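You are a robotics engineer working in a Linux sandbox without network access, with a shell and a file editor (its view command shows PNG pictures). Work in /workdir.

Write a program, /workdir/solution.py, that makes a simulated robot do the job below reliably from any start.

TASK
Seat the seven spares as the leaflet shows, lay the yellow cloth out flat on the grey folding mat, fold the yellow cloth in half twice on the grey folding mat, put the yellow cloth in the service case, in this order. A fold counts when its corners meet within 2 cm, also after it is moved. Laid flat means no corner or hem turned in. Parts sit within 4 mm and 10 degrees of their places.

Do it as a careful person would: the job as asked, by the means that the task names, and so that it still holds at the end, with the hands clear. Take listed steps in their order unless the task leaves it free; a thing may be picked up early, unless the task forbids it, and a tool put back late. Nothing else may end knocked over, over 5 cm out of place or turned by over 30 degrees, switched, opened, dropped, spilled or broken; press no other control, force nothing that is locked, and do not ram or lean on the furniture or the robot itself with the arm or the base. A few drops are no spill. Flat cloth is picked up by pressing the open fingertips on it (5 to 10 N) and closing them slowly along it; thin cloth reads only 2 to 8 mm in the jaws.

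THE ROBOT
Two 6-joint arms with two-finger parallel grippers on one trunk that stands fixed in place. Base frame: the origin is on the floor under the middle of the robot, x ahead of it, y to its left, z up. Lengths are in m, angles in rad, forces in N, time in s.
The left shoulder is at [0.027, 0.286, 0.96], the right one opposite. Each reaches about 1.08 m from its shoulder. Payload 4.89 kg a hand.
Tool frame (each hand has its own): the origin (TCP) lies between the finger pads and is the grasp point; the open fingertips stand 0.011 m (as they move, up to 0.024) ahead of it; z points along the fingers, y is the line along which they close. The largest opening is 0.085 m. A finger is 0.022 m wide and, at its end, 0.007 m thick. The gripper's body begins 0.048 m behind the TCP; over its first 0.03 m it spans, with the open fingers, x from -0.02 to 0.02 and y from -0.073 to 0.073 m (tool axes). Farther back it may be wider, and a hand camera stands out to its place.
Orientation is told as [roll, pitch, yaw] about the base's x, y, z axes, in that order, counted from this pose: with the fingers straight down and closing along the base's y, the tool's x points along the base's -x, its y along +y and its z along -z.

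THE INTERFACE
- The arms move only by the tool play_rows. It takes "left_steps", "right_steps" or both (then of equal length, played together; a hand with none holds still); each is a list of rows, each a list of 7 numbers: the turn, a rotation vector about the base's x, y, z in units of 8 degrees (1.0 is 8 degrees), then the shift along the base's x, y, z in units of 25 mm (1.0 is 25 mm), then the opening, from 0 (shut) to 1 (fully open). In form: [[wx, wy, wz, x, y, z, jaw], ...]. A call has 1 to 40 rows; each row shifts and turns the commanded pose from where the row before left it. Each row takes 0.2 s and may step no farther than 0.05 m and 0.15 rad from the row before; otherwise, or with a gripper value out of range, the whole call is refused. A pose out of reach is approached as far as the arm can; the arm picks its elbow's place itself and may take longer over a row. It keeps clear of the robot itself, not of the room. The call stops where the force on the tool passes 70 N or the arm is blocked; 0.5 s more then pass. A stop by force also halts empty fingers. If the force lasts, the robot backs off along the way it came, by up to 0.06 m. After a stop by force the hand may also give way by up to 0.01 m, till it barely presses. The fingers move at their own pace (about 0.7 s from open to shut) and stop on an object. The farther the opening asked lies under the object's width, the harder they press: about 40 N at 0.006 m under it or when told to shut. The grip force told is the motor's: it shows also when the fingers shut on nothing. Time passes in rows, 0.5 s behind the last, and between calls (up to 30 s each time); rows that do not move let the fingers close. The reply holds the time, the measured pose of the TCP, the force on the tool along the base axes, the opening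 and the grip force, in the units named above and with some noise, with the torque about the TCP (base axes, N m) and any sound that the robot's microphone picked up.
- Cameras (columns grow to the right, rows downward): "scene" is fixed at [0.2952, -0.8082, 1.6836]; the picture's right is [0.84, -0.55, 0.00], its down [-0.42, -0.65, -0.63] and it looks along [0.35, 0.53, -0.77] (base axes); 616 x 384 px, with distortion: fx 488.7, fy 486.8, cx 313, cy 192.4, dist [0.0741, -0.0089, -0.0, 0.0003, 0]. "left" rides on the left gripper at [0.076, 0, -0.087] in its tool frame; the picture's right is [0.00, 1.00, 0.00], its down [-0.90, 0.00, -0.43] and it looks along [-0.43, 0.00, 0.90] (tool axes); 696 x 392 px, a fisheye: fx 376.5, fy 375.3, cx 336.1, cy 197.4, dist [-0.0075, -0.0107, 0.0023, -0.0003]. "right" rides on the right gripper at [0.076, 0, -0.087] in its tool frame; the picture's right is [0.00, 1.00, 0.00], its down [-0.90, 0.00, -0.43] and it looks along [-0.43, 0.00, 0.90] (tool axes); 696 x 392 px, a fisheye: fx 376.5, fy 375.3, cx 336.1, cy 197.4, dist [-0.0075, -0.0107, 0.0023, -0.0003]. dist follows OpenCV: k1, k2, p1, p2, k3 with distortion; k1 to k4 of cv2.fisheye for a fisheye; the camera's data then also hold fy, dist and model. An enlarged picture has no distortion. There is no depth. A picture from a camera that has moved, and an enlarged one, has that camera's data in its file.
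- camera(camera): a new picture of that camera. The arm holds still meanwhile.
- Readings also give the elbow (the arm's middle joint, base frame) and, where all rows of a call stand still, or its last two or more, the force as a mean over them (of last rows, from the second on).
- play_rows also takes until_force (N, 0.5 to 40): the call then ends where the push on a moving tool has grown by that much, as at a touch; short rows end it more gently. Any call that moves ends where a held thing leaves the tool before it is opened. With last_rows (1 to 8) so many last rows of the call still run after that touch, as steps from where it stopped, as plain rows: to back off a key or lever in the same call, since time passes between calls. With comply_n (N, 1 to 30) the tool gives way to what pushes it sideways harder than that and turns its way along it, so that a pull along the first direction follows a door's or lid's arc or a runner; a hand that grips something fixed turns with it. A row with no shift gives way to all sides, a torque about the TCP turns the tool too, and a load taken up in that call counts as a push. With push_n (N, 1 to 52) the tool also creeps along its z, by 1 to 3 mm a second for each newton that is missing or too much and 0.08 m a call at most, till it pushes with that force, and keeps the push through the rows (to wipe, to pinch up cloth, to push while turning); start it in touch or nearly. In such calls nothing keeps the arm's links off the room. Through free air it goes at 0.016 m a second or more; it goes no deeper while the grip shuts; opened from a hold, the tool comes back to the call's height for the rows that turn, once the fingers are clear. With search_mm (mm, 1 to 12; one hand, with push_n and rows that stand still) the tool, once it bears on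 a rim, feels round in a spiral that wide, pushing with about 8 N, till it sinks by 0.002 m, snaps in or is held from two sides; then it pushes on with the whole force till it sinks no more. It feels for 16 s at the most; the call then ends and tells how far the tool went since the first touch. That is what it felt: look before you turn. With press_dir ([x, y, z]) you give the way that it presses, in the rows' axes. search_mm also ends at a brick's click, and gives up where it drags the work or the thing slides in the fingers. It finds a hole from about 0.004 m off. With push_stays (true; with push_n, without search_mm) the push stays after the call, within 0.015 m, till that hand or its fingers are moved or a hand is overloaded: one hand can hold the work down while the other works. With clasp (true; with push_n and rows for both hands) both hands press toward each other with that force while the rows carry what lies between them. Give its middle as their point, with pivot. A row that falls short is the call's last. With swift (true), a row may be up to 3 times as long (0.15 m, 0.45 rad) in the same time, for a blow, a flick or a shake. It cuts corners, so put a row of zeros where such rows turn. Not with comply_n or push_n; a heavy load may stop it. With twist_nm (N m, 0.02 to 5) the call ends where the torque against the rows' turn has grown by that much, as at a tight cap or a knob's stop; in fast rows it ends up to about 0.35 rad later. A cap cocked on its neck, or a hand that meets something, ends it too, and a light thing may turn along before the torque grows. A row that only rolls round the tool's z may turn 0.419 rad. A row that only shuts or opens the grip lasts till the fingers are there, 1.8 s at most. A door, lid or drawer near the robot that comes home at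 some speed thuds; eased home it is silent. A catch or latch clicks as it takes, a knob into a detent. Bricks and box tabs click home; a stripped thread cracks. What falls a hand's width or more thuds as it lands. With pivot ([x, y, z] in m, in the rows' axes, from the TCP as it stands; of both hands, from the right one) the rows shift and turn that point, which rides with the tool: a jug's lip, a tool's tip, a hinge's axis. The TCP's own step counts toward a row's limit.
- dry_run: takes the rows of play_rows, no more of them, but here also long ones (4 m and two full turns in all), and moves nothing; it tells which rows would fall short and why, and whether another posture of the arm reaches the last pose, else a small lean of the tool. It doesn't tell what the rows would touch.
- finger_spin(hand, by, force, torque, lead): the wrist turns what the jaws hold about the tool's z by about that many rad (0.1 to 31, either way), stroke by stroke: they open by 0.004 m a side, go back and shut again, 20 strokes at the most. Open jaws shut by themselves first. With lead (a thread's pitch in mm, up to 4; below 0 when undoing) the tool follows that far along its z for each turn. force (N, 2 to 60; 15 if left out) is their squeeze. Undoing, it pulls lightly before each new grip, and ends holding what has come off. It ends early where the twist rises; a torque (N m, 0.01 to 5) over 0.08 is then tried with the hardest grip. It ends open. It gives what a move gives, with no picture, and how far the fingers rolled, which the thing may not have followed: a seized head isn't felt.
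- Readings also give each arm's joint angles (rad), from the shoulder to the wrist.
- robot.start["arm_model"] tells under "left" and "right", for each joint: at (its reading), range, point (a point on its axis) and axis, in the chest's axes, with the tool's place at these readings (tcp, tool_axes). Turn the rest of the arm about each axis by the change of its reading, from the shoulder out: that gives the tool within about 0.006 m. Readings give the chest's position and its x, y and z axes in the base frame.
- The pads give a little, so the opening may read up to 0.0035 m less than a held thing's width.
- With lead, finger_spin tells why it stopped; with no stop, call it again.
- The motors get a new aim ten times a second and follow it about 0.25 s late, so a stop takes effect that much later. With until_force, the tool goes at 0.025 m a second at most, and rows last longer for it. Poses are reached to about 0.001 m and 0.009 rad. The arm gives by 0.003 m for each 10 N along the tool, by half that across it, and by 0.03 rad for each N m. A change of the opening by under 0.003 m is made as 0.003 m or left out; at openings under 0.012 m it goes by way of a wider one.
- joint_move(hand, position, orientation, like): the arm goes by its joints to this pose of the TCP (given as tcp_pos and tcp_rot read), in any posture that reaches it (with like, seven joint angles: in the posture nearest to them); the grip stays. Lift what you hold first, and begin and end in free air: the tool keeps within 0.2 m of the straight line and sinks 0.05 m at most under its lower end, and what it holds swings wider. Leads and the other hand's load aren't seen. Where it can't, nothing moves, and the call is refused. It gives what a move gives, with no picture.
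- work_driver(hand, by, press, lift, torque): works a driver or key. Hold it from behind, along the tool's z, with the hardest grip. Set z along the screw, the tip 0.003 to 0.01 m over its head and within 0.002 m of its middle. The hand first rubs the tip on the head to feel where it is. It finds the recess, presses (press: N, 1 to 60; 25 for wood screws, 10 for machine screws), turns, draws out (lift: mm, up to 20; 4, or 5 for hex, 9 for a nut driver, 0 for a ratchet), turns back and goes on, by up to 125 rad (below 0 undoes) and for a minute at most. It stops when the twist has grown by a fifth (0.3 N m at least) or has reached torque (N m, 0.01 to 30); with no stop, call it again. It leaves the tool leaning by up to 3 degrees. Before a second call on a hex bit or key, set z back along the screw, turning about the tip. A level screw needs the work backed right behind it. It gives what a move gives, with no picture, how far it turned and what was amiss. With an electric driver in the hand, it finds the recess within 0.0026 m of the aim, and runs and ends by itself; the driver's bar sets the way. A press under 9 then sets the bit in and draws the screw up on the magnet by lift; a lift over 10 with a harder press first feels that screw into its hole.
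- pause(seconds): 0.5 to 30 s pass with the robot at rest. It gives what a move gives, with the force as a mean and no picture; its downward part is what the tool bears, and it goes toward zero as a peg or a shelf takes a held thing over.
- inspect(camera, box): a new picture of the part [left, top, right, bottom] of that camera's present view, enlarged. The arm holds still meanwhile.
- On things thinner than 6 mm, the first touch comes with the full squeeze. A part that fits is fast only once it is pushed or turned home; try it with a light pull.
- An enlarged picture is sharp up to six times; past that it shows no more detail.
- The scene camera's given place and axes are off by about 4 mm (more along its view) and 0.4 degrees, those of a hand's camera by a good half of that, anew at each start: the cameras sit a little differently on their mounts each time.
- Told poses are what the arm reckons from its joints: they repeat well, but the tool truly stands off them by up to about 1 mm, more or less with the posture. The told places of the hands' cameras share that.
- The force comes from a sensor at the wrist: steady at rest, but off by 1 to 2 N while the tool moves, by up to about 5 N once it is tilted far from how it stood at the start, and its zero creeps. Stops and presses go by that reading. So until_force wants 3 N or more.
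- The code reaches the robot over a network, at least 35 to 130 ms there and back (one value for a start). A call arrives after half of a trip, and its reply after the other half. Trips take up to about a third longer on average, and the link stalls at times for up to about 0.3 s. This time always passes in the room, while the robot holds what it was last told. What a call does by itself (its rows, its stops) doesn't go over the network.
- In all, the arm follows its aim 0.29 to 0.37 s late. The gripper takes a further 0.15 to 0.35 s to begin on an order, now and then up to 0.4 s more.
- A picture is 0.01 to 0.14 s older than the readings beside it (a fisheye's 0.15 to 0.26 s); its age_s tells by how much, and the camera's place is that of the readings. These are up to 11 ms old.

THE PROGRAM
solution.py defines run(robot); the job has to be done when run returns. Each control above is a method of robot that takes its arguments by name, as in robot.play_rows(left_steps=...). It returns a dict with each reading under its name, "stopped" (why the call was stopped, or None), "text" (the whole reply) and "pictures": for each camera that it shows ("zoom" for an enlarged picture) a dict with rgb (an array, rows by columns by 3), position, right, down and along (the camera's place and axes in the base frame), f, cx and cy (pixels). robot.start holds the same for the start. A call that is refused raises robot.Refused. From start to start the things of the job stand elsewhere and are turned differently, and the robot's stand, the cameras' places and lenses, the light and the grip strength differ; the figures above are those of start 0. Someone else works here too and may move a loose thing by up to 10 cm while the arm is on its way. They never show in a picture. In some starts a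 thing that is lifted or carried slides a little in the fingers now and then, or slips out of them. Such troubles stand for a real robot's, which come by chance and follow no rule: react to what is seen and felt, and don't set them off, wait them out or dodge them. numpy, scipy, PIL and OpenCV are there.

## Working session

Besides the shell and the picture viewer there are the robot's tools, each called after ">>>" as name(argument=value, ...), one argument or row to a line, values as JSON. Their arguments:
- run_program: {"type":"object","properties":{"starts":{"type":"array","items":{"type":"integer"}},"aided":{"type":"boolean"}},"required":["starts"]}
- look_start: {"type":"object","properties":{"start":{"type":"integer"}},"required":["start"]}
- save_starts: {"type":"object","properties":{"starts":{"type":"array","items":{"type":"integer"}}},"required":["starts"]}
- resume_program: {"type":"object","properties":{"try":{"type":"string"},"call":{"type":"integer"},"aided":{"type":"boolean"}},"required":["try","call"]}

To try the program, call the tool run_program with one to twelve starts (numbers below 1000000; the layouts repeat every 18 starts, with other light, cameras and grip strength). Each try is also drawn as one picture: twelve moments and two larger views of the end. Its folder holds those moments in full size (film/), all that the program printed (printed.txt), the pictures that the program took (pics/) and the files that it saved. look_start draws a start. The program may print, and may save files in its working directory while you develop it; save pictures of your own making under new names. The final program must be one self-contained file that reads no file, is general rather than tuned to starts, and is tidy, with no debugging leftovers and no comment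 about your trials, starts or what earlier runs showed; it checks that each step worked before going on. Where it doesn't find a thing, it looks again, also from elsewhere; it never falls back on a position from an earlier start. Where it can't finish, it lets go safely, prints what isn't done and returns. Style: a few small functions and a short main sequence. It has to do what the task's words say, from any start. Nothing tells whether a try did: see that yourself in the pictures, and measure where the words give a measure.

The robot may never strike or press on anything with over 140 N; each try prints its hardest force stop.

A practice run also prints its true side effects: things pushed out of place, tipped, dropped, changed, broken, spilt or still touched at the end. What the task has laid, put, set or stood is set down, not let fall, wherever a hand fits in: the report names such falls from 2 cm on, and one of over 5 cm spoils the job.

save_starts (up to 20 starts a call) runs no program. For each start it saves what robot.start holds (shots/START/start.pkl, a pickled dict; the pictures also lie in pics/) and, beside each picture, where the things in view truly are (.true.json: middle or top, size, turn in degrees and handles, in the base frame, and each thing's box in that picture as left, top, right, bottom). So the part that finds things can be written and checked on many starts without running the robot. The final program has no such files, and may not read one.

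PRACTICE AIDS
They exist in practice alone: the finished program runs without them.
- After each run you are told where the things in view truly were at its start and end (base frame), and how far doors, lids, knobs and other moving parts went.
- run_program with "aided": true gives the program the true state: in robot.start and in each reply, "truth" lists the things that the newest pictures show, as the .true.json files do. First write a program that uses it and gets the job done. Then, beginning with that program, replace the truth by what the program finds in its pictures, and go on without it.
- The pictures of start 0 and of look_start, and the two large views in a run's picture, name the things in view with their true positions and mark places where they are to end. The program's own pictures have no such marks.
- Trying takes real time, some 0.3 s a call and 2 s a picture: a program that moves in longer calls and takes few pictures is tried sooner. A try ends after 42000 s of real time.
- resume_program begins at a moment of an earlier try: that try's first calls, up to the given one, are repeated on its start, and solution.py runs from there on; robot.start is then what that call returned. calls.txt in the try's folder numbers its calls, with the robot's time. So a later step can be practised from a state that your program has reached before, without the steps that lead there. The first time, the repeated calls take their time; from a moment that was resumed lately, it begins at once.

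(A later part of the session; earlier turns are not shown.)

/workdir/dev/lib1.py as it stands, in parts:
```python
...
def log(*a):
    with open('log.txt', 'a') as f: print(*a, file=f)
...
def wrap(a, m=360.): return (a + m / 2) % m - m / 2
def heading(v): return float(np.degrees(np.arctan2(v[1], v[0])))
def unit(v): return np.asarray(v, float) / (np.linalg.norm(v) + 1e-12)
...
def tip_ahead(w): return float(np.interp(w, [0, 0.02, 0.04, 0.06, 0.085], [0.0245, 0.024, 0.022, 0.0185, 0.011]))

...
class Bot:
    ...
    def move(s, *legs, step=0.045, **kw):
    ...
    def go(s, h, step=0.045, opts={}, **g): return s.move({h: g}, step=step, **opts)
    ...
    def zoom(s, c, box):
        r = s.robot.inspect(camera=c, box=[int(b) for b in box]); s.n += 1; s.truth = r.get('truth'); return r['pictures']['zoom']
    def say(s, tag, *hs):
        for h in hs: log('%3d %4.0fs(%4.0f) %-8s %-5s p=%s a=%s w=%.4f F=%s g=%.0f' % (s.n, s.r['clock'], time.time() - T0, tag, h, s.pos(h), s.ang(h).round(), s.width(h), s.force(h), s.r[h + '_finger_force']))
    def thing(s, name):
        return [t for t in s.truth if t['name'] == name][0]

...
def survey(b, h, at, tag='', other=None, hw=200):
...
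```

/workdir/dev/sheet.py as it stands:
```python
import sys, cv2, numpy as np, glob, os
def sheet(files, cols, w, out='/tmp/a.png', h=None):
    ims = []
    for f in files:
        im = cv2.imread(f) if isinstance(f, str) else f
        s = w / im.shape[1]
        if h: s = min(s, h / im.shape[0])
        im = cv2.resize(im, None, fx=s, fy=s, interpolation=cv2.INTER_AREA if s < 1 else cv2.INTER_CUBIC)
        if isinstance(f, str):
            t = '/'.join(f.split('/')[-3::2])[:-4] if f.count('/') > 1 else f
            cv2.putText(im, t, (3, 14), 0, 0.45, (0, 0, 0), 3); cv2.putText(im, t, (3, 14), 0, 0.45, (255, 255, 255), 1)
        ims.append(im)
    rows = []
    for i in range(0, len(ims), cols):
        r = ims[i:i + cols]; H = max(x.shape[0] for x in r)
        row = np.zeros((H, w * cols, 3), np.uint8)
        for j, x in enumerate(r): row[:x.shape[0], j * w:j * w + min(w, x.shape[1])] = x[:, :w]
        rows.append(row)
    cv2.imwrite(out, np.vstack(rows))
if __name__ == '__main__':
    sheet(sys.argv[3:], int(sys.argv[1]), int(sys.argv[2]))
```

>>> run_program(
  starts=[1,5,8,14,15,17],
  aided=true,
)

```text
start 1: the program ran to its end; ended at 189 s after 58 calls; force stops 0; side effects: none; picture: runs/007_start1/film.png
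truly, at the start (base frame, m): oil bottle middle [0.94, -0.318, 0.782], turned -106.0 degrees; grease pot middle [0.653, -0.298, 0.762], turned 153.0 degrees; filter cartridge middle [0.619, -0.382, 0.764], turned -80.0 degrees; spare relay middle [0.674, -0.489, 0.762], turned -115.0 degrees; shock absorber middle [0.721, -0.434, 0.77], turned 25.0 degrees; suction cup middle [0.855, -0.425, 0.761], turned -136.0 degrees; suction cup middle [0.769, -0.311, 0.761], turned -42.0 degrees; yellow cloth middle [0.759, 0.424, 0.756], its own corners [[0.757, 0.506, 0.741], [0.727, 0.438, 0.742], [0.779, 0.29, 0.743], [0.815, 0.422, 0.741]], 22% lying open; grey folding mat top [0.788, 0.143, 0.742], turned -90.0 degrees; case top [0.711, -0.15, 0.744], turned -90.0 degrees; service case middle [0.77, -0.15, 0.752], turned -90.0 degrees
truly, at the end (base frame, m): oil bottle middle [0.94, -0.318, 0.782], turned -106.0 degrees; grease pot middle [0.653, -0.298, 0.762], turned 153.0 degrees; filter cartridge middle [0.619, -0.382, 0.764], turned -80.0 degrees; spare relay middle [0.674, -0.489, 0.762], turned -115.0 degrees; shock absorber middle [0.721, -0.434, 0.77], turned 25.0 degrees; suction cup middle [0.855, -0.425, 0.761], turned -136.0 degrees; suction cup middle [0.769, -0.311, 0.761], turned -42.0 degrees; yellow cloth middle [0.789, 0.171, 0.748], its own corners [[0.873, 0.024, 0.743], [0.648, 0.115, 0.743], [0.73, 0.232, 0.743], [0.842, 0.224, 0.748]], 70% lying open; grey folding mat top [0.788, 0.143, 0.742], turned -90.0 degrees; case top [0.718, -0.158, 0.744], turned -91.0 degrees; service case middle [0.777, -0.159, 0.752], turned -91.0 degrees

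start 5: the program ran to its end; ended at 188 s after 58 calls; force stops 0; side effects: none; picture: runs/007_start5/film.png
truly, at the start (base frame, m): oil bottle middle [0.745, -0.353, 0.782], turned -79.0 degrees; grease pot middle [0.556, -0.467, 0.762], turned -44.0 degrees; filter cartridge middle [0.623, -0.359, 0.764], turned -164.0 degrees; spare relay middle [0.72, -0.419, 0.762], turned -159.0 degrees; shock absorber middle [0.656, -0.448, 0.77], turned -2.0 degrees; suction cup middle [0.812, -0.382, 0.761], turned -62.0 degrees; suction cup middle [0.687, -0.347, 0.761], turned 118.0 degrees; yellow cloth middle [0.692, 0.316, 0.759], its own corners [[0.726, 0.387, 0.741], [0.675, 0.313, 0.742], [0.617, 0.207, 0.743], [0.639, 0.377, 0.745]], 27% lying open; grey folding mat top [0.688, 0.093, 0.742], turned -90.0 degrees; case top [0.611, -0.2, 0.744], turned -90.0 degrees; service case middle [0.67, -0.2, 0.752], turned -90.0 degrees; leaflet middle [0.985, -0.148, 0.873], turned -90.0 degrees
truly, at the end (base frame, m): oil bottle middle [0.745, -0.353, 0.782], turned -79.0 degrees; grease pot middle [0.556, -0.467, 0.762], turned -44.0 degrees; filter cartridge middle [0.623, -0.359, 0.764], turned -164.0 degrees; spare relay middle [0.72, -0.419, 0.762], turned -159.0 degrees; shock absorber middle [0.656, -0.448, 0.77], turned -2.0 degrees; suction cup middle [0.812, -0.382, 0.761], turned -62.0 degrees; suction cup middle [0.687, -0.347, 0.761], turned 118.0 degrees; yellow cloth middle [0.694, 0.265, 0.756], its own corners [[0.538, 0.327, 0.741], [0.758, 0.294, 0.741], [0.82, 0.216, 0.743], [0.67, 0.265, 0.743]], 38% lying open; grey folding mat top [0.688, 0.093, 0.742], turned -90.0 degrees; case top [0.61, -0.205, 0.744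], turned -89.0 degrees; service case middle [0.669, -0.204, 0.752], turned -89.0 degrees

start 8: the program ran to its end; ended at 173 s after 58 calls; force stops 0; side effects: none; picture: runs/007_start8/film.png
truly, at the start (base frame, m): oil bottle middle [0.915, -0.437, 0.782], turned -35.0 degrees; grease pot middle [0.866, -0.615, 0.762], turned 156.0 degrees; filter cartridge middle [0.664, -0.47, 0.764], turned -76.0 degrees; spare relay middle [0.787, -0.508, 0.762], turned 1.0 degrees; shock absorber middle [0.716, -0.5, 0.77], turned 161.0 degrees; suction cup middle [0.672, -0.546, 0.761], turned 86.0 degrees; suction cup middle [0.764, -0.58, 0.761], turned 141.0 degrees; yellow cloth middle [0.816, 0.244, 0.756], its own corners [[0.833, 0.31, 0.741], [0.793, 0.242, 0.742], [0.776, 0.12, 0.749], [0.844, 0.247, 0.774]], 20% lying open; grey folding mat top [0.788, -0.007, 0.742], turned -90.0 degrees; case top [0.711, -0.3, 0.744], turned -90.0 degrees
truly, at the end (base frame, m): oil bottle middle [0.915, -0.437, 0.782], turned -35.0 degrees; grease pot middle [0.866, -0.615, 0.762], turned 156.0 degrees; filter cartridge middle [0.664, -0.47, 0.764], turned -76.0 degrees; spare relay middle [0.787, -0.508, 0.762], turned 1.0 degrees; shock absorber middle [0.716, -0.5, 0.77], turned 161.0 degrees; suction cup middle [0.672, -0.546, 0.761], turned 86.0 degrees; suction cup middle [0.764, -0.58, 0.761], turned 141.0 degrees; yellow cloth middle [0.79, 0.163, 0.757], its own corners [[0.717, 0.194, 0.758], [0.744, 0.209, 0.741], [0.749, 0.183, 0.741], [0.707, 0.121, 0.752]], 25% lying open; grey folding mat top [0.788, -0.007, 0.742], turned -90.0 degrees; case top [0.711, -0.3, 0.744], turned -90.0 degrees; service case middle [0.77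, -0.3, 0.752], turned -90.0 degrees

start 14: the program ran to its end; ended at 113 s after 38 calls; force stops 0; side effects: none; picture: runs/007_start14/film.png
truly, at the start (base frame, m): oil bottle middle [0.74, -0.381, 0.782], turned -55.0 degrees; grease pot middle [0.772, -0.297, 0.762], turned 154.0 degrees; filter cartridge middle [0.901, -0.245, 0.764], turned 14.0 degrees; spare relay middle [0.696, -0.284, 0.762], turned 16.0 degrees; shock absorber middle [0.582, -0.279, 0.77], turned -59.0 degrees; suction cup middle [0.528, -0.294, 0.761], turned 20.0 degrees; suction cup middle [0.531, -0.45, 0.761], turned 20.0 degrees; yellow cloth middle [0.675, 0.438, 0.757], its own corners [[0.701, 0.497, 0.741], [0.661, 0.436, 0.742], [0.589, 0.335, 0.743], [0.711, 0.442, 0.769]], 20% lying open; grey folding mat top [0.688, 0.193, 0.742], turned -90.0 degrees; case top [0.611, -0.1, 0.744], turned -90.0 degrees; service case middle [0.67, -0.1, 0.752], turned -90.0 degrees
truly, at the end (base frame, m): oil bottle middle [0.74, -0.381, 0.782], turned -55.0 degrees; grease pot middle [0.772, -0.297, 0.762], turned 154.0 degrees; filter cartridge middle [0.901, -0.245, 0.764], turned 14.0 degrees; spare relay middle [0.696, -0.284, 0.762], turned 16.0 degrees; shock absorber middle [0.582, -0.279, 0.77], turned -59.0 degrees; suction cup middle [0.528, -0.294, 0.761], turned 20.0 degrees; suction cup middle [0.531, -0.45, 0.761], turned 20.0 degrees; yellow cloth middle [0.682, 0.208, 0.749], its own corners [[0.772, 0.349, 0.745], [0.789, 0.112, 0.746], [0.549, 0.077, 0.752], [0.582, 0.278, 0.744]], 81% lying open; grey folding mat top [0.688, 0.193, 0.742], turned -90.0 degrees; case top [0.613, -0.106, 0.744], turned -89.0 degrees; service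 case middle [0.672, -0.105, 0.752], turned -89.0 degrees

start 15: the program ran to its end; ended at 212 s after 59 calls; force stops 0; side effects: none; picture: runs/007_start15/film.png
truly, at the start (base frame, m): oil bottle middle [0.71, -0.474, 0.782], turned 166.0 degrees; grease pot middle [0.831, -0.489, 0.762], turned 71.0 degrees; filter cartridge middle [0.586, -0.5, 0.764], turned -41.0 degrees; spare relay middle [0.639, -0.533, 0.762], turned -82.0 degrees; shock absorber middle [0.861, -0.587, 0.77], turned 22.0 degrees; suction cup middle [0.515, -0.566, 0.761], turned 69.0 degrees; suction cup middle [0.702, -0.641, 0.761], turned 84.0 degrees; yellow cloth middle [0.691, 0.24, 0.758], its own corners [[0.68, 0.316, 0.741], [0.675, 0.236, 0.741], [0.702, 0.107, 0.743], [0.612, 0.228, 0.741]], 24% lying open; grey folding mat top [0.688, -0.007, 0.742], turned -90.0 degrees; case top [0.611, -0.3, 0.744], turned -90.0 degrees
truly, at the end (base frame, m): oil bottle middle [0.71, -0.474, 0.782], turned 166.0 degrees; grease pot middle [0.831, -0.489, 0.762], turned 71.0 degrees; filter cartridge middle [0.586, -0.5, 0.764], turned -41.0 degrees; spare relay middle [0.639, -0.533, 0.762], turned -82.0 degrees; shock absorber middle [0.861, -0.587, 0.77], turned 22.0 degrees; suction cup middle [0.515, -0.566, 0.761], turned 69.0 degrees; suction cup middle [0.702, -0.641, 0.761], turned 84.0 degrees; yellow cloth middle [0.617, 0.001, 0.748], its own corners [[0.565, 0.183, 0.748], [0.718, 0.003, 0.743], [0.555, -0.194, 0.751], [0.719, 0.013, 0.754]], 44% lying open; grey folding mat top [0.688, -0.007, 0.742], turned -90.0 degrees; case top [0.613, -0.311, 0.744], turned -88.0 degrees; service case middle [0.672, -0.309, 0.752], turned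 -88.0 degrees

start 17: the program ran to its end; ended at 180 s after 58 calls; force stops 0; side effects: none; picture: runs/007_start17/film.png
truly, at the start (base frame, m): oil bottle middle [0.477, -0.294, 0.782], turned -4.0 degrees; grease pot middle [0.381, -0.353, 0.762], turned -58.0 degrees; filter cartridge middle [0.485, -0.496, 0.764], turned 82.0 degrees; spare relay middle [0.562, -0.474, 0.762], turned 3.0 degrees; shock absorber middle [0.65, -0.379, 0.77], turned -166.0 degrees; suction cup middle [0.568, -0.39, 0.761], turned 111.0 degrees; suction cup middle [0.623, -0.282, 0.761], turned -71.0 degrees; yellow cloth middle [0.442, 0.478, 0.756], its own corners [[0.406, 0.552, 0.741], [0.406, 0.464, 0.743], [0.455, 0.348, 0.741], [0.505, 0.466, 0.747]], 23% lying open; grey folding mat top [0.488, 0.143, 0.742], turned -90.0 degrees; case top [0.411, -0.15, 0.744], turned -90.0 degrees; service case middle [0.47, -0.15, 0.752], turned -90.0 degrees; leaflet middle [0.81, -0.159, 0.873], turned -91.0 degrees
truly, at the end (base frame, m): oil bottle middle [0.477, -0.294, 0.782], turned -4.0 degrees; grease pot middle [0.381, -0.353, 0.762], turned -58.0 degrees; filter cartridge middle [0.485, -0.496, 0.764], turned 82.0 degrees; spare relay middle [0.562, -0.474, 0.762], turned 3.0 degrees; shock absorber middle [0.65, -0.379, 0.77], turned -166.0 degrees; suction cup middle [0.568, -0.39, 0.761], turned 111.0 degrees; suction cup middle [0.623, -0.282, 0.761], turned -71.0 degrees; yellow cloth middle [0.538, 0.275, 0.756], its own corners [[0.654, 0.177, 0.743], [0.576, 0.305, 0.743], [0.348, 0.328, 0.742], [0.561, 0.329, 0.742]], 33% lying open; grey folding mat top [0.488, 0.143, 0.742], turned -90.0 degrees; case top [0.408,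 -0.162, 0.744], turned -91.0 degrees; service case middle [0.467, -0.163, 0.752], turned -91.0 degrees
```

```bash
cd /workdir; cat runs/007_start5/log.txt | cut -c1-190 | head -50; grep -h -E "SHORT|STOPPED" runs/007*/log.txt | cut -c1-330| head -8; for s in 1 8 14 15 17; do grep span runs/007_start$s/log.txt | cut -c1-24 | tr '\n' ' '; echo; done;  python3 dev/sheet.py 6 320 $(for s in 1 5 8 15 17 14; do ls runs/007_start$s/sv*.jpg | tail -n +2; done)
```

```text
   survey 2 heap area 0.0219 0.27 [[0.726, 0.387, 0.741], [0.675, 0.313, 0.742], [0.617, 0.207, 0.743], [0.639, 0.377, 0.745]]
  4    6s(  10) touch    left  p=[0.6475 0.3588 0.7651] a=[-64.  -0.  -0.] w=0.0299 F=[-0.5 -0.7  1. ] g=0
  5   19s(  56) shut     left  p=[0.6477 0.3586 0.7654] a=[-64.   0.   0.] w=0.0012 F=[-0.9 -0.1  4.7] g=1
  6   26s(  65) laid     left  p=[0.6581 0.3122 0.7786] a=[-0. -0.  0.] w=0.0000 F=[-0.9  0.3  0.7] g=33
   survey 8 one area 0.0146 0.29 [[0.732, 0.39, 0.741], [0.676, 0.313, 0.742], [0.617, 0.207, 0.743], [0.636, 0.395, 0.745]]
 10   33s(  90) touch    right p=[0.6483 0.2039 0.7676] a=[-75.  -0.   0.] w=0.0296 F=[ 0.  -0.1  2.5] g=0
 11   41s( 130) shut     right p=[0.6505 0.2034 0.7696] a=[-75.  -0.   1.] w=0.0041 F=[ 4.1 -0.3  5. ] g=15
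 12   44s( 140) up       left  p=[0.5385 0.1446 1.0741] a=[ 4. -0. -1.] w=0.0000 F=[1.  8.1 7.7] g=34
 12   44s( 140) up       right p=[0.5342 0.0411 1.0637] a=[-71.  -1.  -0.] w=0.0024 F=[-1.3 -7.  -8.4] g=10
 13   45s( 143) taut     left  p=[0.5379 0.1448 1.0743] a=[ 4. -0. -1.] w=0.0000 F=[ 0.8 -0.1  0.4] g=32
 13   45s( 143) taut     right p=[0.5346 0.0406 1.0644] a=[-70.  -0.  -0.] w=0.0024 F=[ 0.4  0.2 -0.5] g=10
   span 0.10420000000000001 stopped in row 1 (right hand): the force on the tool changed by as much as was asked (hand on the other arm); the commanded pose now lies on the row's line, as fa
 14   49s( 159) laid     left  p=[0.7848 0.1438 0.7769] a=[ 4. -1. -2.] w=0.0000 F=[-2.  10.4 15.4] g=33
 14   49s( 159) laid     right p=[0.7809 0.042  0.7677] a=[-71.  -0.  -0.] w=0.0027 F=[ -6.2 -10.6  -3.3] g=11
   survey 17 two area 0.0307 0.41 [[0.529, 0.146, 0.743], [0.561, 0.038, 0.743], [0.78, -0.016, 0.743], [0.61, -0.008, 0.744]]
   pair 5.78053718124967 [0.5209 0.06  ] [ 0.7805 -0.0193] -1 -73.02120569355958
 19   61s( 181) touch    left  p=[0.5377 0.0709 0.7688] a=[34.  0. -0.] w=0.0304 F=[-1.2 -0.3  2.5] g=0
 20   62s( 186) touch    right p=[ 0.7701 -0.0025  0.7676] a=[123.   0.   0.] w=0.0304 F=[-0.2  0.4  1.2] g=0
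 21   70s( 225) shut     left  p=[0.5379 0.0715 0.7705] a=[34.  0. -0.] w=0.0032 F=[-1.7  2.9  6.4] g=11
 21   70s( 225) shut     right p=[ 0.7702 -0.0025  0.768 ] a=[123.  -0.   0.] w=0.0024 F=[0.  0.4 3.7] g=9
 22   74s( 243) up       left  p=[0.8079 0.2093 1.0674] a=[-38.  -0.  -0.] w=0.0032 F=[-0.5 -0.4 -0.4] g=11
 22   74s( 243) up       right p=[ 0.8082 -0.0244  1.0688] a=[51.  5. -2.] w=0.0024 F=[ 0.   0.8 -0.7] g=9
 23   76s( 252) taut     left  p=[0.8079 0.2298 1.069 ] a=[-39.  -0.  -0.] w=0.0032 F=[ 0.  -3.   0.7] g=11
 23   76s( 252) taut     right p=[ 0.8076 -0.0449  1.0693] a=[51.  3. -1.] w=0.0024 F=[-0.2  3.3 -0.1] g=9
   span 0.2747 stopped in row 4 (left hand): the force on the tool changed by as much as was asked; the commanded pose now lies on the row's line, as far along as the tool got [[0.837, 0.238
 24   80s( 272) laid     left  p=[0.5638 0.2266 0.7708] a=[-39.   0.   0.] w=0.0032 F=[ 1.5 -1.3  3. ] g=11
 24   80s( 272) laid     right p=[ 0.5635 -0.0404  0.7696] a=[51. -0. -0.] w=0.0024 F=[0.4 1.7 0.3] g=9
   survey 27 two area 0.0291 0.38 [[0.702, 0.239, 0.753], [0.618, 0.195, 0.743], [0.543, -0.047, 0.75], [0.592, 0.125, 0.743]]
   pair 6.820659539536551 [0.5514 0.2319] [ 0.5427 -0.0505] -1 1.770154587596096
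 29   90s( 290) touch    left  p=[0.5661 0.219  0.7674] a=[-43.  -0.   0.] w=0.0304 F=[-0.9  0.   2.4] g=0
 30   91s( 294) touch    right p=[ 0.5562 -0.0351  0.767 ] a=[47.  0. -0.] w=0.0299 F=[-0.4  0.6  1.4] g=0
 31  104s( 346) shut     left  p=[0.5665 0.2194 0.7682] a=[-43.  -0.   0.] w=0.0041 F=[ 1.1 -0.7  5.4] g=11
 31  104s( 346) shut     right p=[ 0.5575 -0.0354  0.7675] a=[47.  0. -0.] w=0.0027 F=[ 1.7 -1.7  4. ] g=8
 32  107s( 360) up       left  p=[0.8072 0.2157 1.0687] a=[-41.  -1.  -1.] w=0.0041 F=[-0.1 -0.1 -0.3] g=12
 32  107s( 360) up       right p=[ 0.8067 -0.0296  1.0684] a=[49.  4. -1.] w=0.0027 F=[-0.3  0.9 -0.8] g=7
 33  109s( 366) taut     left  p=[0.8075 0.2274 1.0698] a=[-41.   0.  -0.] w=0.0041 F=[-0.6 -2.9  0.3] g=11
 33  109s( 366) taut     right p=[ 0.8069 -0.0424  1.0687] a=[49.  3. -1.] w=0.0027 F=[-0.1  3.3 -0.4] g=8
   span 0.2698 stopped in row 3 (left hand): the force on the tool changed by as much as was asked; the commanded pose now lies on the row's line, as far along as the tool got [[0.846, 0.24,
 34  113s( 381) laid     left  p=[0.5636 0.2244 0.7694] a=[-41.  -0.   0.] w=0.0041 F=[ 0.3 -1.3  1.4] g=11
 34  113s( 381) laid     right p=[ 0.5631 -0.0377  0.7702] a=[49. -0. -0.] w=0.0027 F=[ 0.5  1.3 -0.3] g=7
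   survey 37 two area 0.0287 0.38 [[0.7, 0.239, 0.746], [0.609, 0.205, 0.743], [0.543, -0.038, 0.752], [0.589, 0.137, 0.743]]
   pair 6.77983328822223 [0.55  0.242] [ 0.603  -0.0246] -1 -11.230895049560445
 39  123s( 399) touch    left  p=[0.568  0.2323 0.7674] a=[-30.  -0.  -0.] w=0.0296 F=[-1.3 -0.4  2.1] g=0
 40  124s( 403) touch    right p=[ 0.59   -0.0088  0.7683] a=[-50.  -0.   0.] w=0.0296 F=[0.2 0.4 1.2] g=0
 41  132s( 431) shut     left  p=[0.5682 0.2314 0.7685] a=[-30.   0.  -0.] w=0.0041 F=[-3.  -3.5  6.3] g=15
 41  132s( 431) shut     right p=[ 0.5904 -0.0083  0.7687] a=[-50.  -0.   0.] w=0.0015 F=[2.1 1.8 3.6] g=1
 42  135s( 445) up       left  p=[0.8081 0.2095 1.0685] a=[-35.  -1.   0.] w=0.0041 F=[-0.7 -0.4  0.1] g=13
 42  135s( 445) up       right p=[ 0.8081 -0.023   1.0689] a=[-55.   1.   5.] w=0.0000 F=[-0.2  0.6 -0.4] g=33
 43  138s( 459) taut     left  p=[0.8079 0.2774 1.0698] a=[-35.  -0.  -0.] w=0.0041 F=[-0.8 -1.1 -0.4] g=14
 43  138s( 459) taut     right p=[ 0.8075 -0.093   1.0698] a=[-55.  -0.   0.] w=0.0000 F=[0.1 0.3 0.3] g=33
  SHORT right [  0.8608  -0.078    0.771  -78.6961   0.       0.       0.03  ] [ 0.8635 -0.0777  0.7827] [-78.4952  -0.       0.8021] ["left joints allow a turn about the tool's z of: [1.92, -4.014]", "right joints allow a turn about the tool's z of: [1.396, -4.538]"]
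  SHORT left [ 0.8722  0.2521  0.771  74.8228  0.      0.      0.03  ] [0.8666 0.2482 0.8364] [72.1927 -0.     -0.2292] ['left hand out of reach, approached as far as the arm can: row 10 (row 10: the arm would meet the other arm; short by 0.013 m and 0.052 rad)', 'right hand out of reach, approached as far as the arm can: row 10
  SHORT right [  0.8509   0.0558   0.7714 -55.9461  49.       0.       0.03  ] [0.8455 0.0477 0.8314] [-54.2018  47.3836   0.1146] ['left hand out of reach, approached as far as the arm can: row 10 (row 10: the arm would meet the other arm; short by 0.013 m and 0.052 rad)', 'right hand out of reach, approached as far as the arm 
  SHORT left [ 0.8666  0.2482  0.8224 72.1927 -0.     -0.2292  0.03  ] [0.8667 0.2482 0.8365] [72.1927 -0.     -0.2292] ['left hand out of reach, approached as far as the arm can: row 1 (row 1: the arm would meet the other arm; short by 0.003 m and 0.0 rad)', "left joints allow a turn about the tool's z of: [4.363, -1.745]"]
  SHORT left [ 0.8742  0.2519  0.771  76.4173  0.      0.      0.03  ] [0.8712 0.2484 0.8324] [74.0834 -0.1146 -0.1146] ['left hand out of reach, approached as far as the arm can: row 11 (row 11: the arm would meet the other arm; short by 0.009 m and 0.035 rad)', "left joints allow a turn about the tool's z of: [0.524, -1.571]",
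  SHORT right [  0.8532   0.0552   0.7714 -54.5304  49.       0.       0.03  ] [0.8517 0.0545 0.8247] [-54.7175  48.816    0.1719] ['left hand out of reach, approached as far as the arm can: row 11 (row 11: the arm would meet the other arm; short by 0.009 m and 0.035 rad)', "left joints allow a turn about the tool's z of: [0.524
  SHORT left [ 0.8712  0.2484  0.8184 74.0834 -0.1146 -0.1146  0.03  ] [0.8711 0.2483 0.8327] [74.0834 -0.1146 -0.1146] ['left hand out of reach, approached as far as the arm can: row 1 (row 1: the arm would meet the other arm; short by 0.003 m and 0.0 rad)', "left joints allow a turn about the tool's z of: [0.524, -1.571]"]
  SHORT left [ 0.638   0.2354  1.07   79.8584  0.     -0.      0.    ] [0.8381 0.2464 0.8917] [75.6304  0.1146  0.2865] ['right hand out of reach, approached as far as the arm can: row 3 (row 3: the arm would meet the other arm; short by 0.016 m and 0.087 rad)', "left joints allow a turn about the tool's z of: [0.175, -1.571]", 
   span 0.3108 stopped i    span 0.3695 None [[0.    span 0.1807 stopped i    span 0.3694 None [[0.    span 0.3703 None [[0. 
   span 0.3691 None [[0.    span 0.3655 None [[0.    span 0.365 None [[0.7    span 0.3635 None [[0.    span 0.3628 None [[0. 
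   span 0.3251 stopped i    span 0.3705 None [[0.    span 0.21489999999999 
   span 0.34709999999999    span 0.3702 None [[0.    span 0.3688 None [[0.    span 0.2329 stopped i    span 0.36929999999999 
   span 0.3698 None [[0.    span 0.3699 None [[0.    span 0.3704 None [[0.    span 0.3701 None [[0.    span 0.37 None [[0.65 
```

View /tmp/a.png

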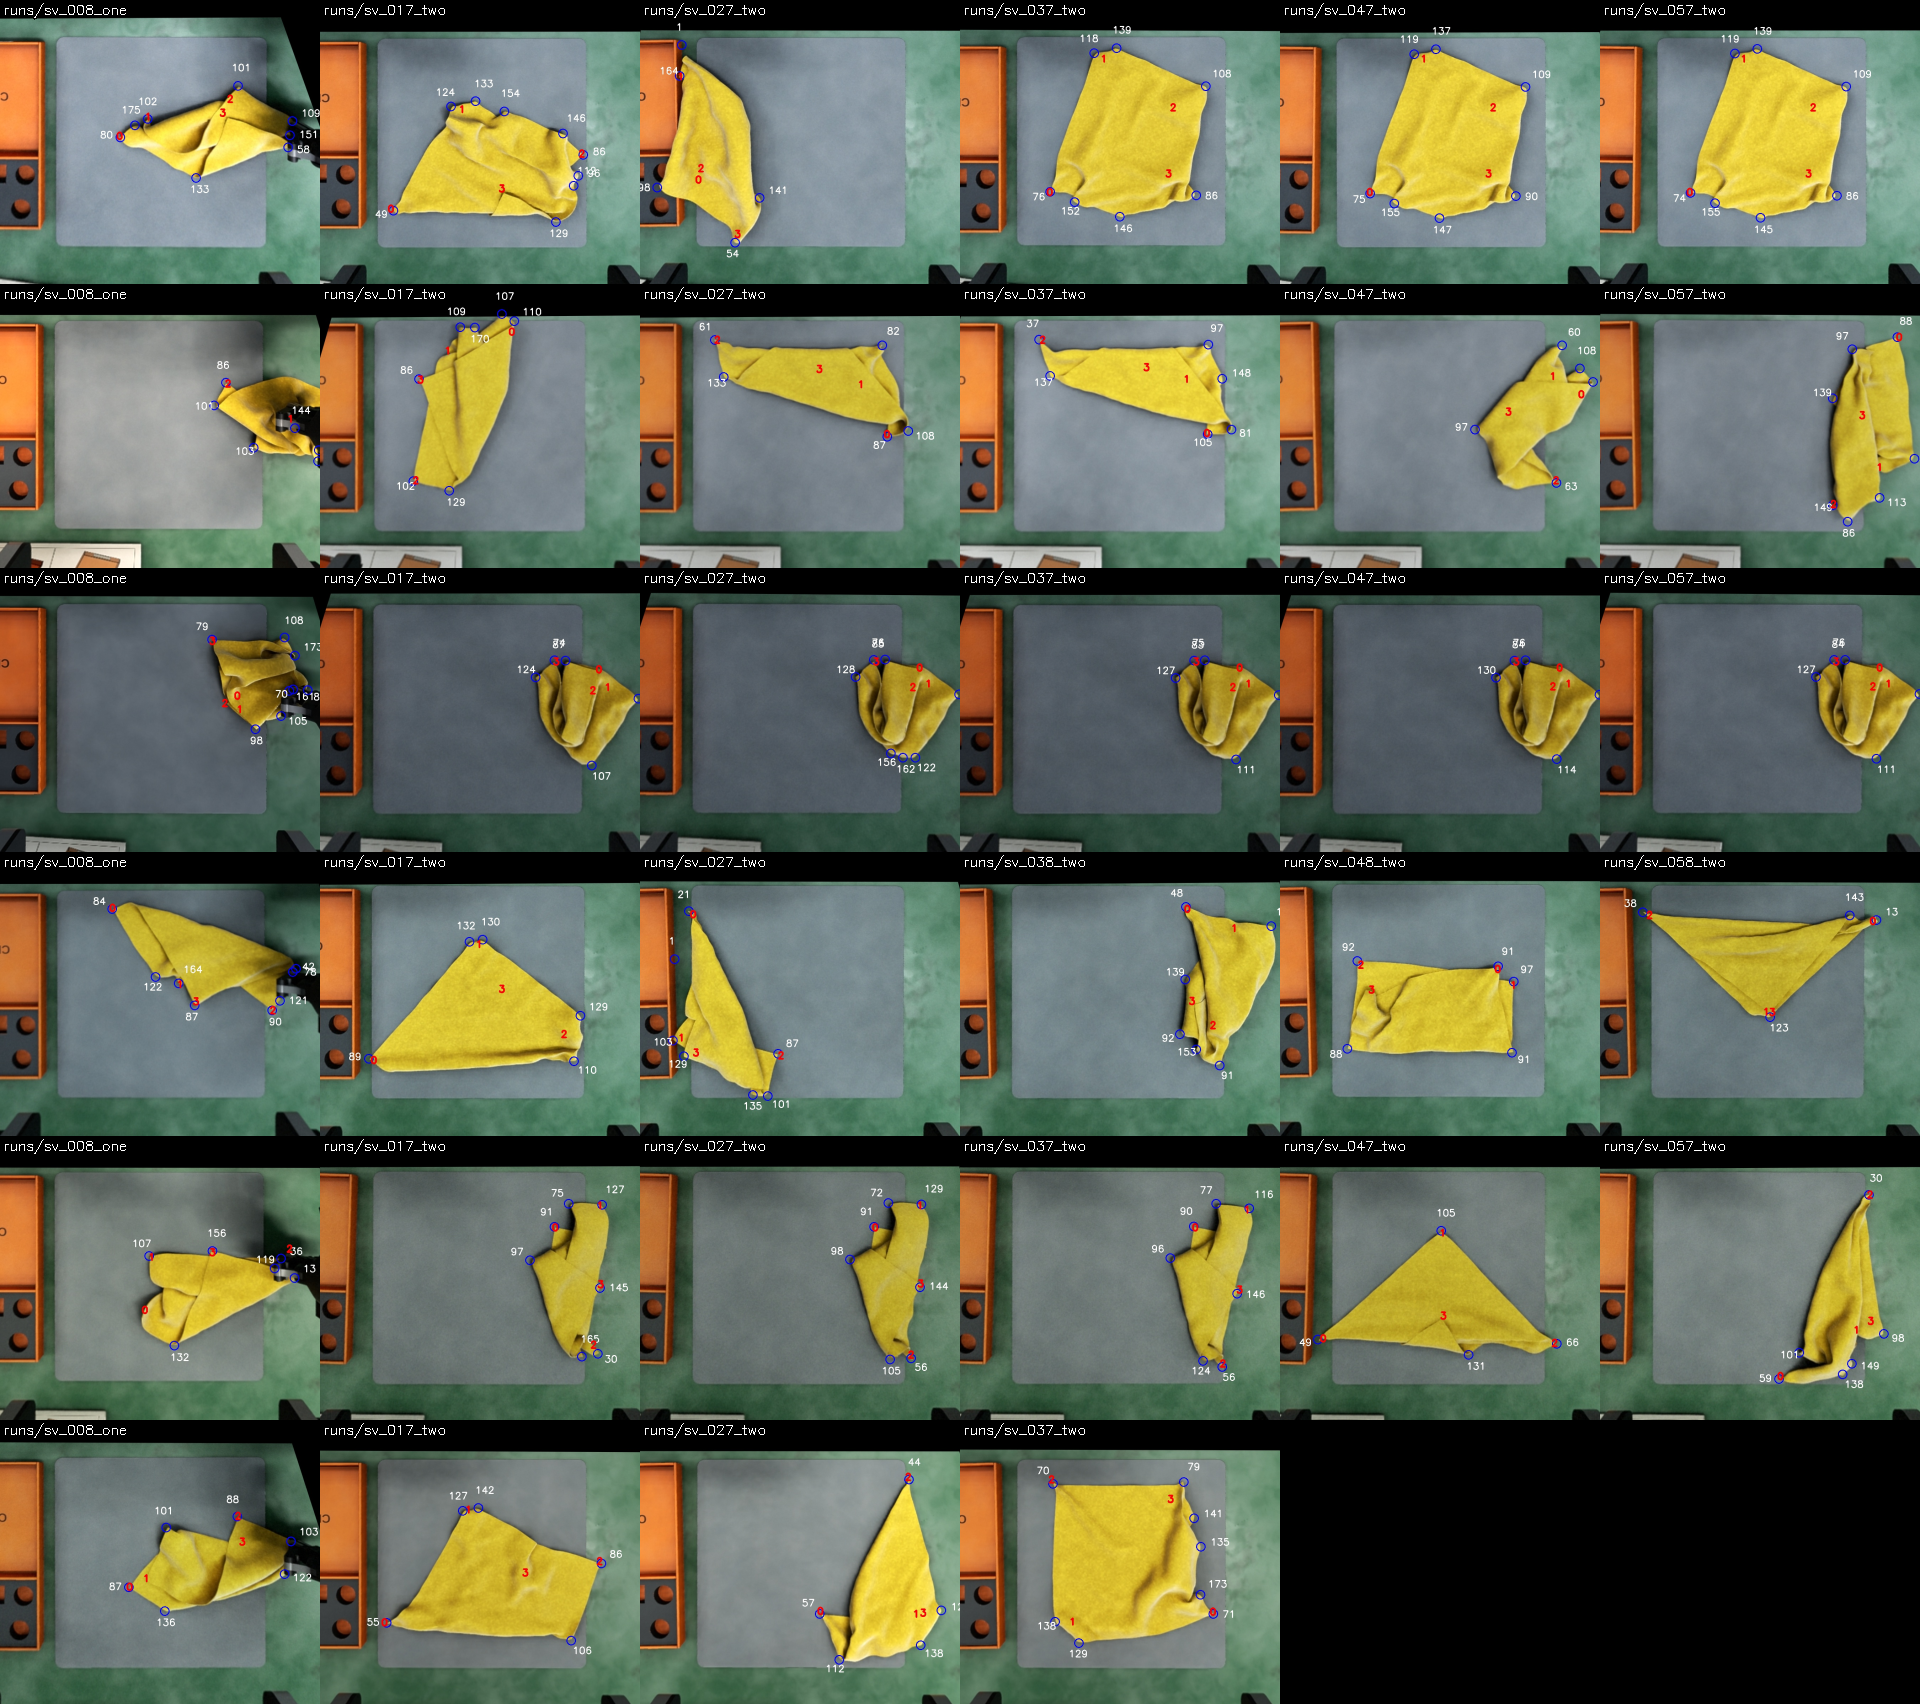

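```bash
cd /workdir; tail -3 runs/007_start14/calls.txt; cat > dev/e5.py <<'EOF'
def run(robot):
    b = Bot(robot)
    h = 'left'; z = 0.742
    b.go('right', p=[0.5, -0.3, 1.0])
    def trial(name, w, close, inset=0.022, corner=1):
        P, area, T, tr = survey(b, h, [0.688, 0.193], name)
        C = np.array(tr['own_corners'])[:, :2]; c = C[corner]; inw = unit(C.mean(0) - c); p = c + inset * inw
        yaw = wrap(heading(inw), 180)
        b.move({h: dict(p=[*p, 0.83], yaw=yaw, w=w)}, {h: dict(p=[*p, z + tip_ahead(w) + 0.006]), 'step': 0.025})
        b.go(h, by=[0, 0, -0.014], step=0.004, opts=dict(until_force=4)); b.say(name, h)
        close(); b.say('shut', h)
        for i in range(2):
            b.r = robot.pause(seconds=0.7); b.say(' wait', h)
        b.go(h, by=[0, 0, 0.03]); b.say(' lift', h); log(b.thing('yellow cloth')['own_corners'][corner])
        b.zoom(h, [236, 150, 436, 350])
        b.move({h: dict(by=[0, 0, -0.028])}, {h: dict(w=w)}, {h: dict(by=[0, 0, 0.05])})
    def one(): b.move({h: dict(w=0)}, push_n=7)
    def pre_one():
        b.move({h: {}, 'n': 3}, push_n=8); b.say(' press', h); b.move({h: dict(w=0)}, push_n=8)
    def steps():
        b.move({h: {}, 'n': 3}, push_n=7); b.say(' press', h)
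        for w in (0.025, 0.02, 0.015, 0.0): b.move({h: dict(w=w)}, push_n=7); b.say(' step', h)
    def slow(): b.move({h: {}, 'n': 3}, {h: dict(w=0.015), 'n': 5, 'slow': True}, {h: dict(w=0)}, push_n=7)
    trial('one', 0.03, one, corner=2)
    trial('steps', 0.03, steps, corner=2)
    trial('pre_one', 0.03, pre_one, corner=0)
    trial('slow', 0.035, slow, inset=0.03, corner=0)
    survey(b, h, [0.688, 0.193], 'end')
EOF
cat dev/lib1.py dev/e5.py > solution.py
```

```text
36 112.2 s play_rows
37 112.3 s inspect
38 113.3 s play_rows
```

>>> resume_program(
  try="007_start14",
  call=38,
  aided=true,
)

```text
start 14: the program ran to its end; ended at 185 s after 48 calls; force stops 0; side effects: none; picture: runs/008_start14/film.png
truly, at the start (base frame, m): oil bottle middle [0.74, -0.381, 0.782], turned -55.0 degrees; grease pot middle [0.772, -0.297, 0.762], turned 154.0 degrees; filter cartridge middle [0.901, -0.245, 0.764], turned 14.0 degrees; spare relay middle [0.696, -0.284, 0.762], turned 16.0 degrees; shock absorber middle [0.582, -0.279, 0.77], turned -59.0 degrees; suction cup middle [0.528, -0.294, 0.761], turned 20.0 degrees; suction cup middle [0.531, -0.45, 0.761], turned 20.0 degrees; yellow cloth middle [0.675, 0.438, 0.757], its own corners [[0.701, 0.497, 0.741], [0.661, 0.436, 0.742], [0.589, 0.335, 0.743], [0.711, 0.442, 0.769]], 20% lying open; grey folding mat top [0.688, 0.193, 0.742], turned -90.0 degrees; case top [0.611, -0.1, 0.744], turned -90.0 degrees; service case middle [0.67, -0.1, 0.752], turned -90.0 degrees
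truly, at the end (base frame, m): oil bottle middle [0.74, -0.381, 0.782], turned -55.0 degrees; grease pot middle [0.772, -0.297, 0.762], turned 154.0 degrees; filter cartridge middle [0.901, -0.245, 0.764], turned 14.0 degrees; spare relay middle [0.696, -0.284, 0.762], turned 16.0 degrees; shock absorber middle [0.582, -0.279, 0.77], turned -59.0 degrees; suction cup middle [0.528, -0.294, 0.761], turned 20.0 degrees; suction cup middle [0.531, -0.45, 0.761], turned 20.0 degrees; yellow cloth middle [0.676, 0.209, 0.748], its own corners [[0.765, 0.353, 0.749], [0.791, 0.11, 0.743], [0.544, 0.075, 0.755], [0.582, 0.278, 0.744]], 78% lying open; grey folding mat top [0.688, 0.193, 0.742], turned -90.0 degrees; case top [0.613, -0.106, 0.744], turned -89.0 degrees; service case middle [0.672, -0.105, 0.752], turned -89.0 degrees
```

```bash
cd /workdir; grep -v survey runs/008_start14/log.txt | cut -c1-150; cd runs/008_start14; python3 ../../dev/sheet.py 5 380 sv*.jpg $(ls pics/*zoom.png | awk 'NR%2==0')
```

```text
  5  120s( 312) one      left  p=[0.5647 0.0928 0.7668] a=[46.  0.  0.] w=0.0301 F=[-0.2  0.3  1.1] g=0
  6  121s( 315) shut     left  p=[0.5651 0.0921 0.7672] a=[46.  0.  0.] w=0.0023 F=[ 0.5 -0.2  6.5] g=26
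  6  123s( 319)  wait    left  p=[0.5651 0.0921 0.7672] a=[46.  0.  0.] w=0.0023 F=[ 0.6 -0.4  6.9] g=25
  6  124s( 323)  wait    left  p=[0.5651 0.0921 0.7672] a=[46.  0.  0.] w=0.0023 F=[ 0.6 -0.2  6.9] g=26
  7  125s( 325)  lift    left  p=[0.5643 0.0926 0.7935] a=[46.  0.  1.] w=0.0023 F=[-0.1 -0.1 -0.7] g=26
[0.548, 0.077, 0.787]
 13  133s( 337) steps    left  p=[0.5616 0.0911 0.7667] a=[45.  0.  0.] w=0.0304 F=[0.1 0.1 0.9] g=0
 14  135s( 339)  press   left  p=[0.5617 0.0911 0.7664] a=[45.  0.  0.] w=0.0308 F=[-2.2  0.6  7.4] g=1
 15  136s( 343)  step    left  p=[0.5619 0.091  0.7668] a=[45.  0. -0.] w=0.0248 F=[-1.6  0.2  7.5] g=1
 16  138s( 346)  step    left  p=[0.5615 0.0914 0.767 ] a=[45.  0. -0.] w=0.0200 F=[-1.6  0.8  6.8] g=2
 17  139s( 348)  step    left  p=[0.5621 0.091  0.7672] a=[45.  0. -0.] w=0.0148 F=[-0.2  0.   6.8] g=2
 18  141s( 353)  step    left  p=[0.5621 0.091  0.767 ] a=[45.  0.  0.] w=0.0023 F=[-0.6 -0.4  6.8] g=23
 18  141s( 353) shut     left  p=[0.5621 0.091  0.767 ] a=[45.  0.  0.] w=0.0023 F=[-0.6 -0.4  6.8] g=23
 18  142s( 356)  wait    left  p=[0.5621 0.091  0.767 ] a=[45.  0.  0.] w=0.0023 F=[-0.5 -0.4  6.8] g=22
 18  143s( 360)  wait    left  p=[0.5621 0.091  0.767 ] a=[45.  0.  0.] w=0.0023 F=[-0.7 -0.4  6.8] g=22
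 19  144s( 363)  lift    left  p=[0.5613 0.091  0.7944] a=[45.  0.  0.] w=0.0023 F=[-0.4 -0.3 -0.8] g=23
[0.545, 0.076, 0.786]
 25  153s( 376) pre_one  left  p=[0.7609 0.3305 0.7667] a=[56. -0.  0.] w=0.0295 F=[-0.6  0.3  0.8] g=0
 26  155s( 379)  press   left  p=[0.7616 0.3301 0.7662] a=[56. -0. -0.] w=0.0301 F=[-0.9 -0.3  7.8] g=0
 27  160s( 396) shut     left  p=[0.7625 0.3296 0.7671] a=[56. -0. -0.] w=0.0032 F=[ 3.2 -1.8  7.2] g=6
 27  162s( 400)  wait    left  p=[0.7626 0.3295 0.7671] a=[56. -0. -0.] w=0.0032 F=[ 2.5 -1.5  7.2] g=7
 27  163s( 405)  wait    left  p=[0.7626 0.3295 0.7671] a=[56. -0. -0.] w=0.0032 F=[ 2.5 -1.8  7.2] g=7
 28  164s( 408)  lift    left  p=[0.7602 0.3305 0.7924] a=[56. -0.  0.] w=0.0029 F=[ 0.   0.4 -0.6] g=6
[0.771, 0.346, 0.777]
 34  172s( 420) slow     left  p=[0.7521 0.3251 0.7664] a=[57. -0. -0.] w=0.0347 F=[-1.3 -0.2  0.6] g=0
 35  176s( 430) shut     left  p=[0.7541 0.3242 0.7672] a=[57.  0. -1.] w=0.0023 F=[ 2.9 -2.1  6.4] g=24
 35  178s( 434)  wait    left  p=[0.7541 0.3242 0.7672] a=[57.  0. -1.] w=0.0023 F=[ 3.  -2.   6.3] g=24
 35  179s( 438)  wait    left  p=[0.7541 0.3242 0.7672] a=[57.  0. -1.] w=0.0023 F=[ 2.9 -2.1  6.5] g=24
 36  180s( 442)  lift    left  p=[0.7522 0.3247 0.7931] a=[57. -0. -0.] w=0.0023 F=[-0.5 -0.2 -0.2] g=24
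[0.756, 0.35, 0.773]
```

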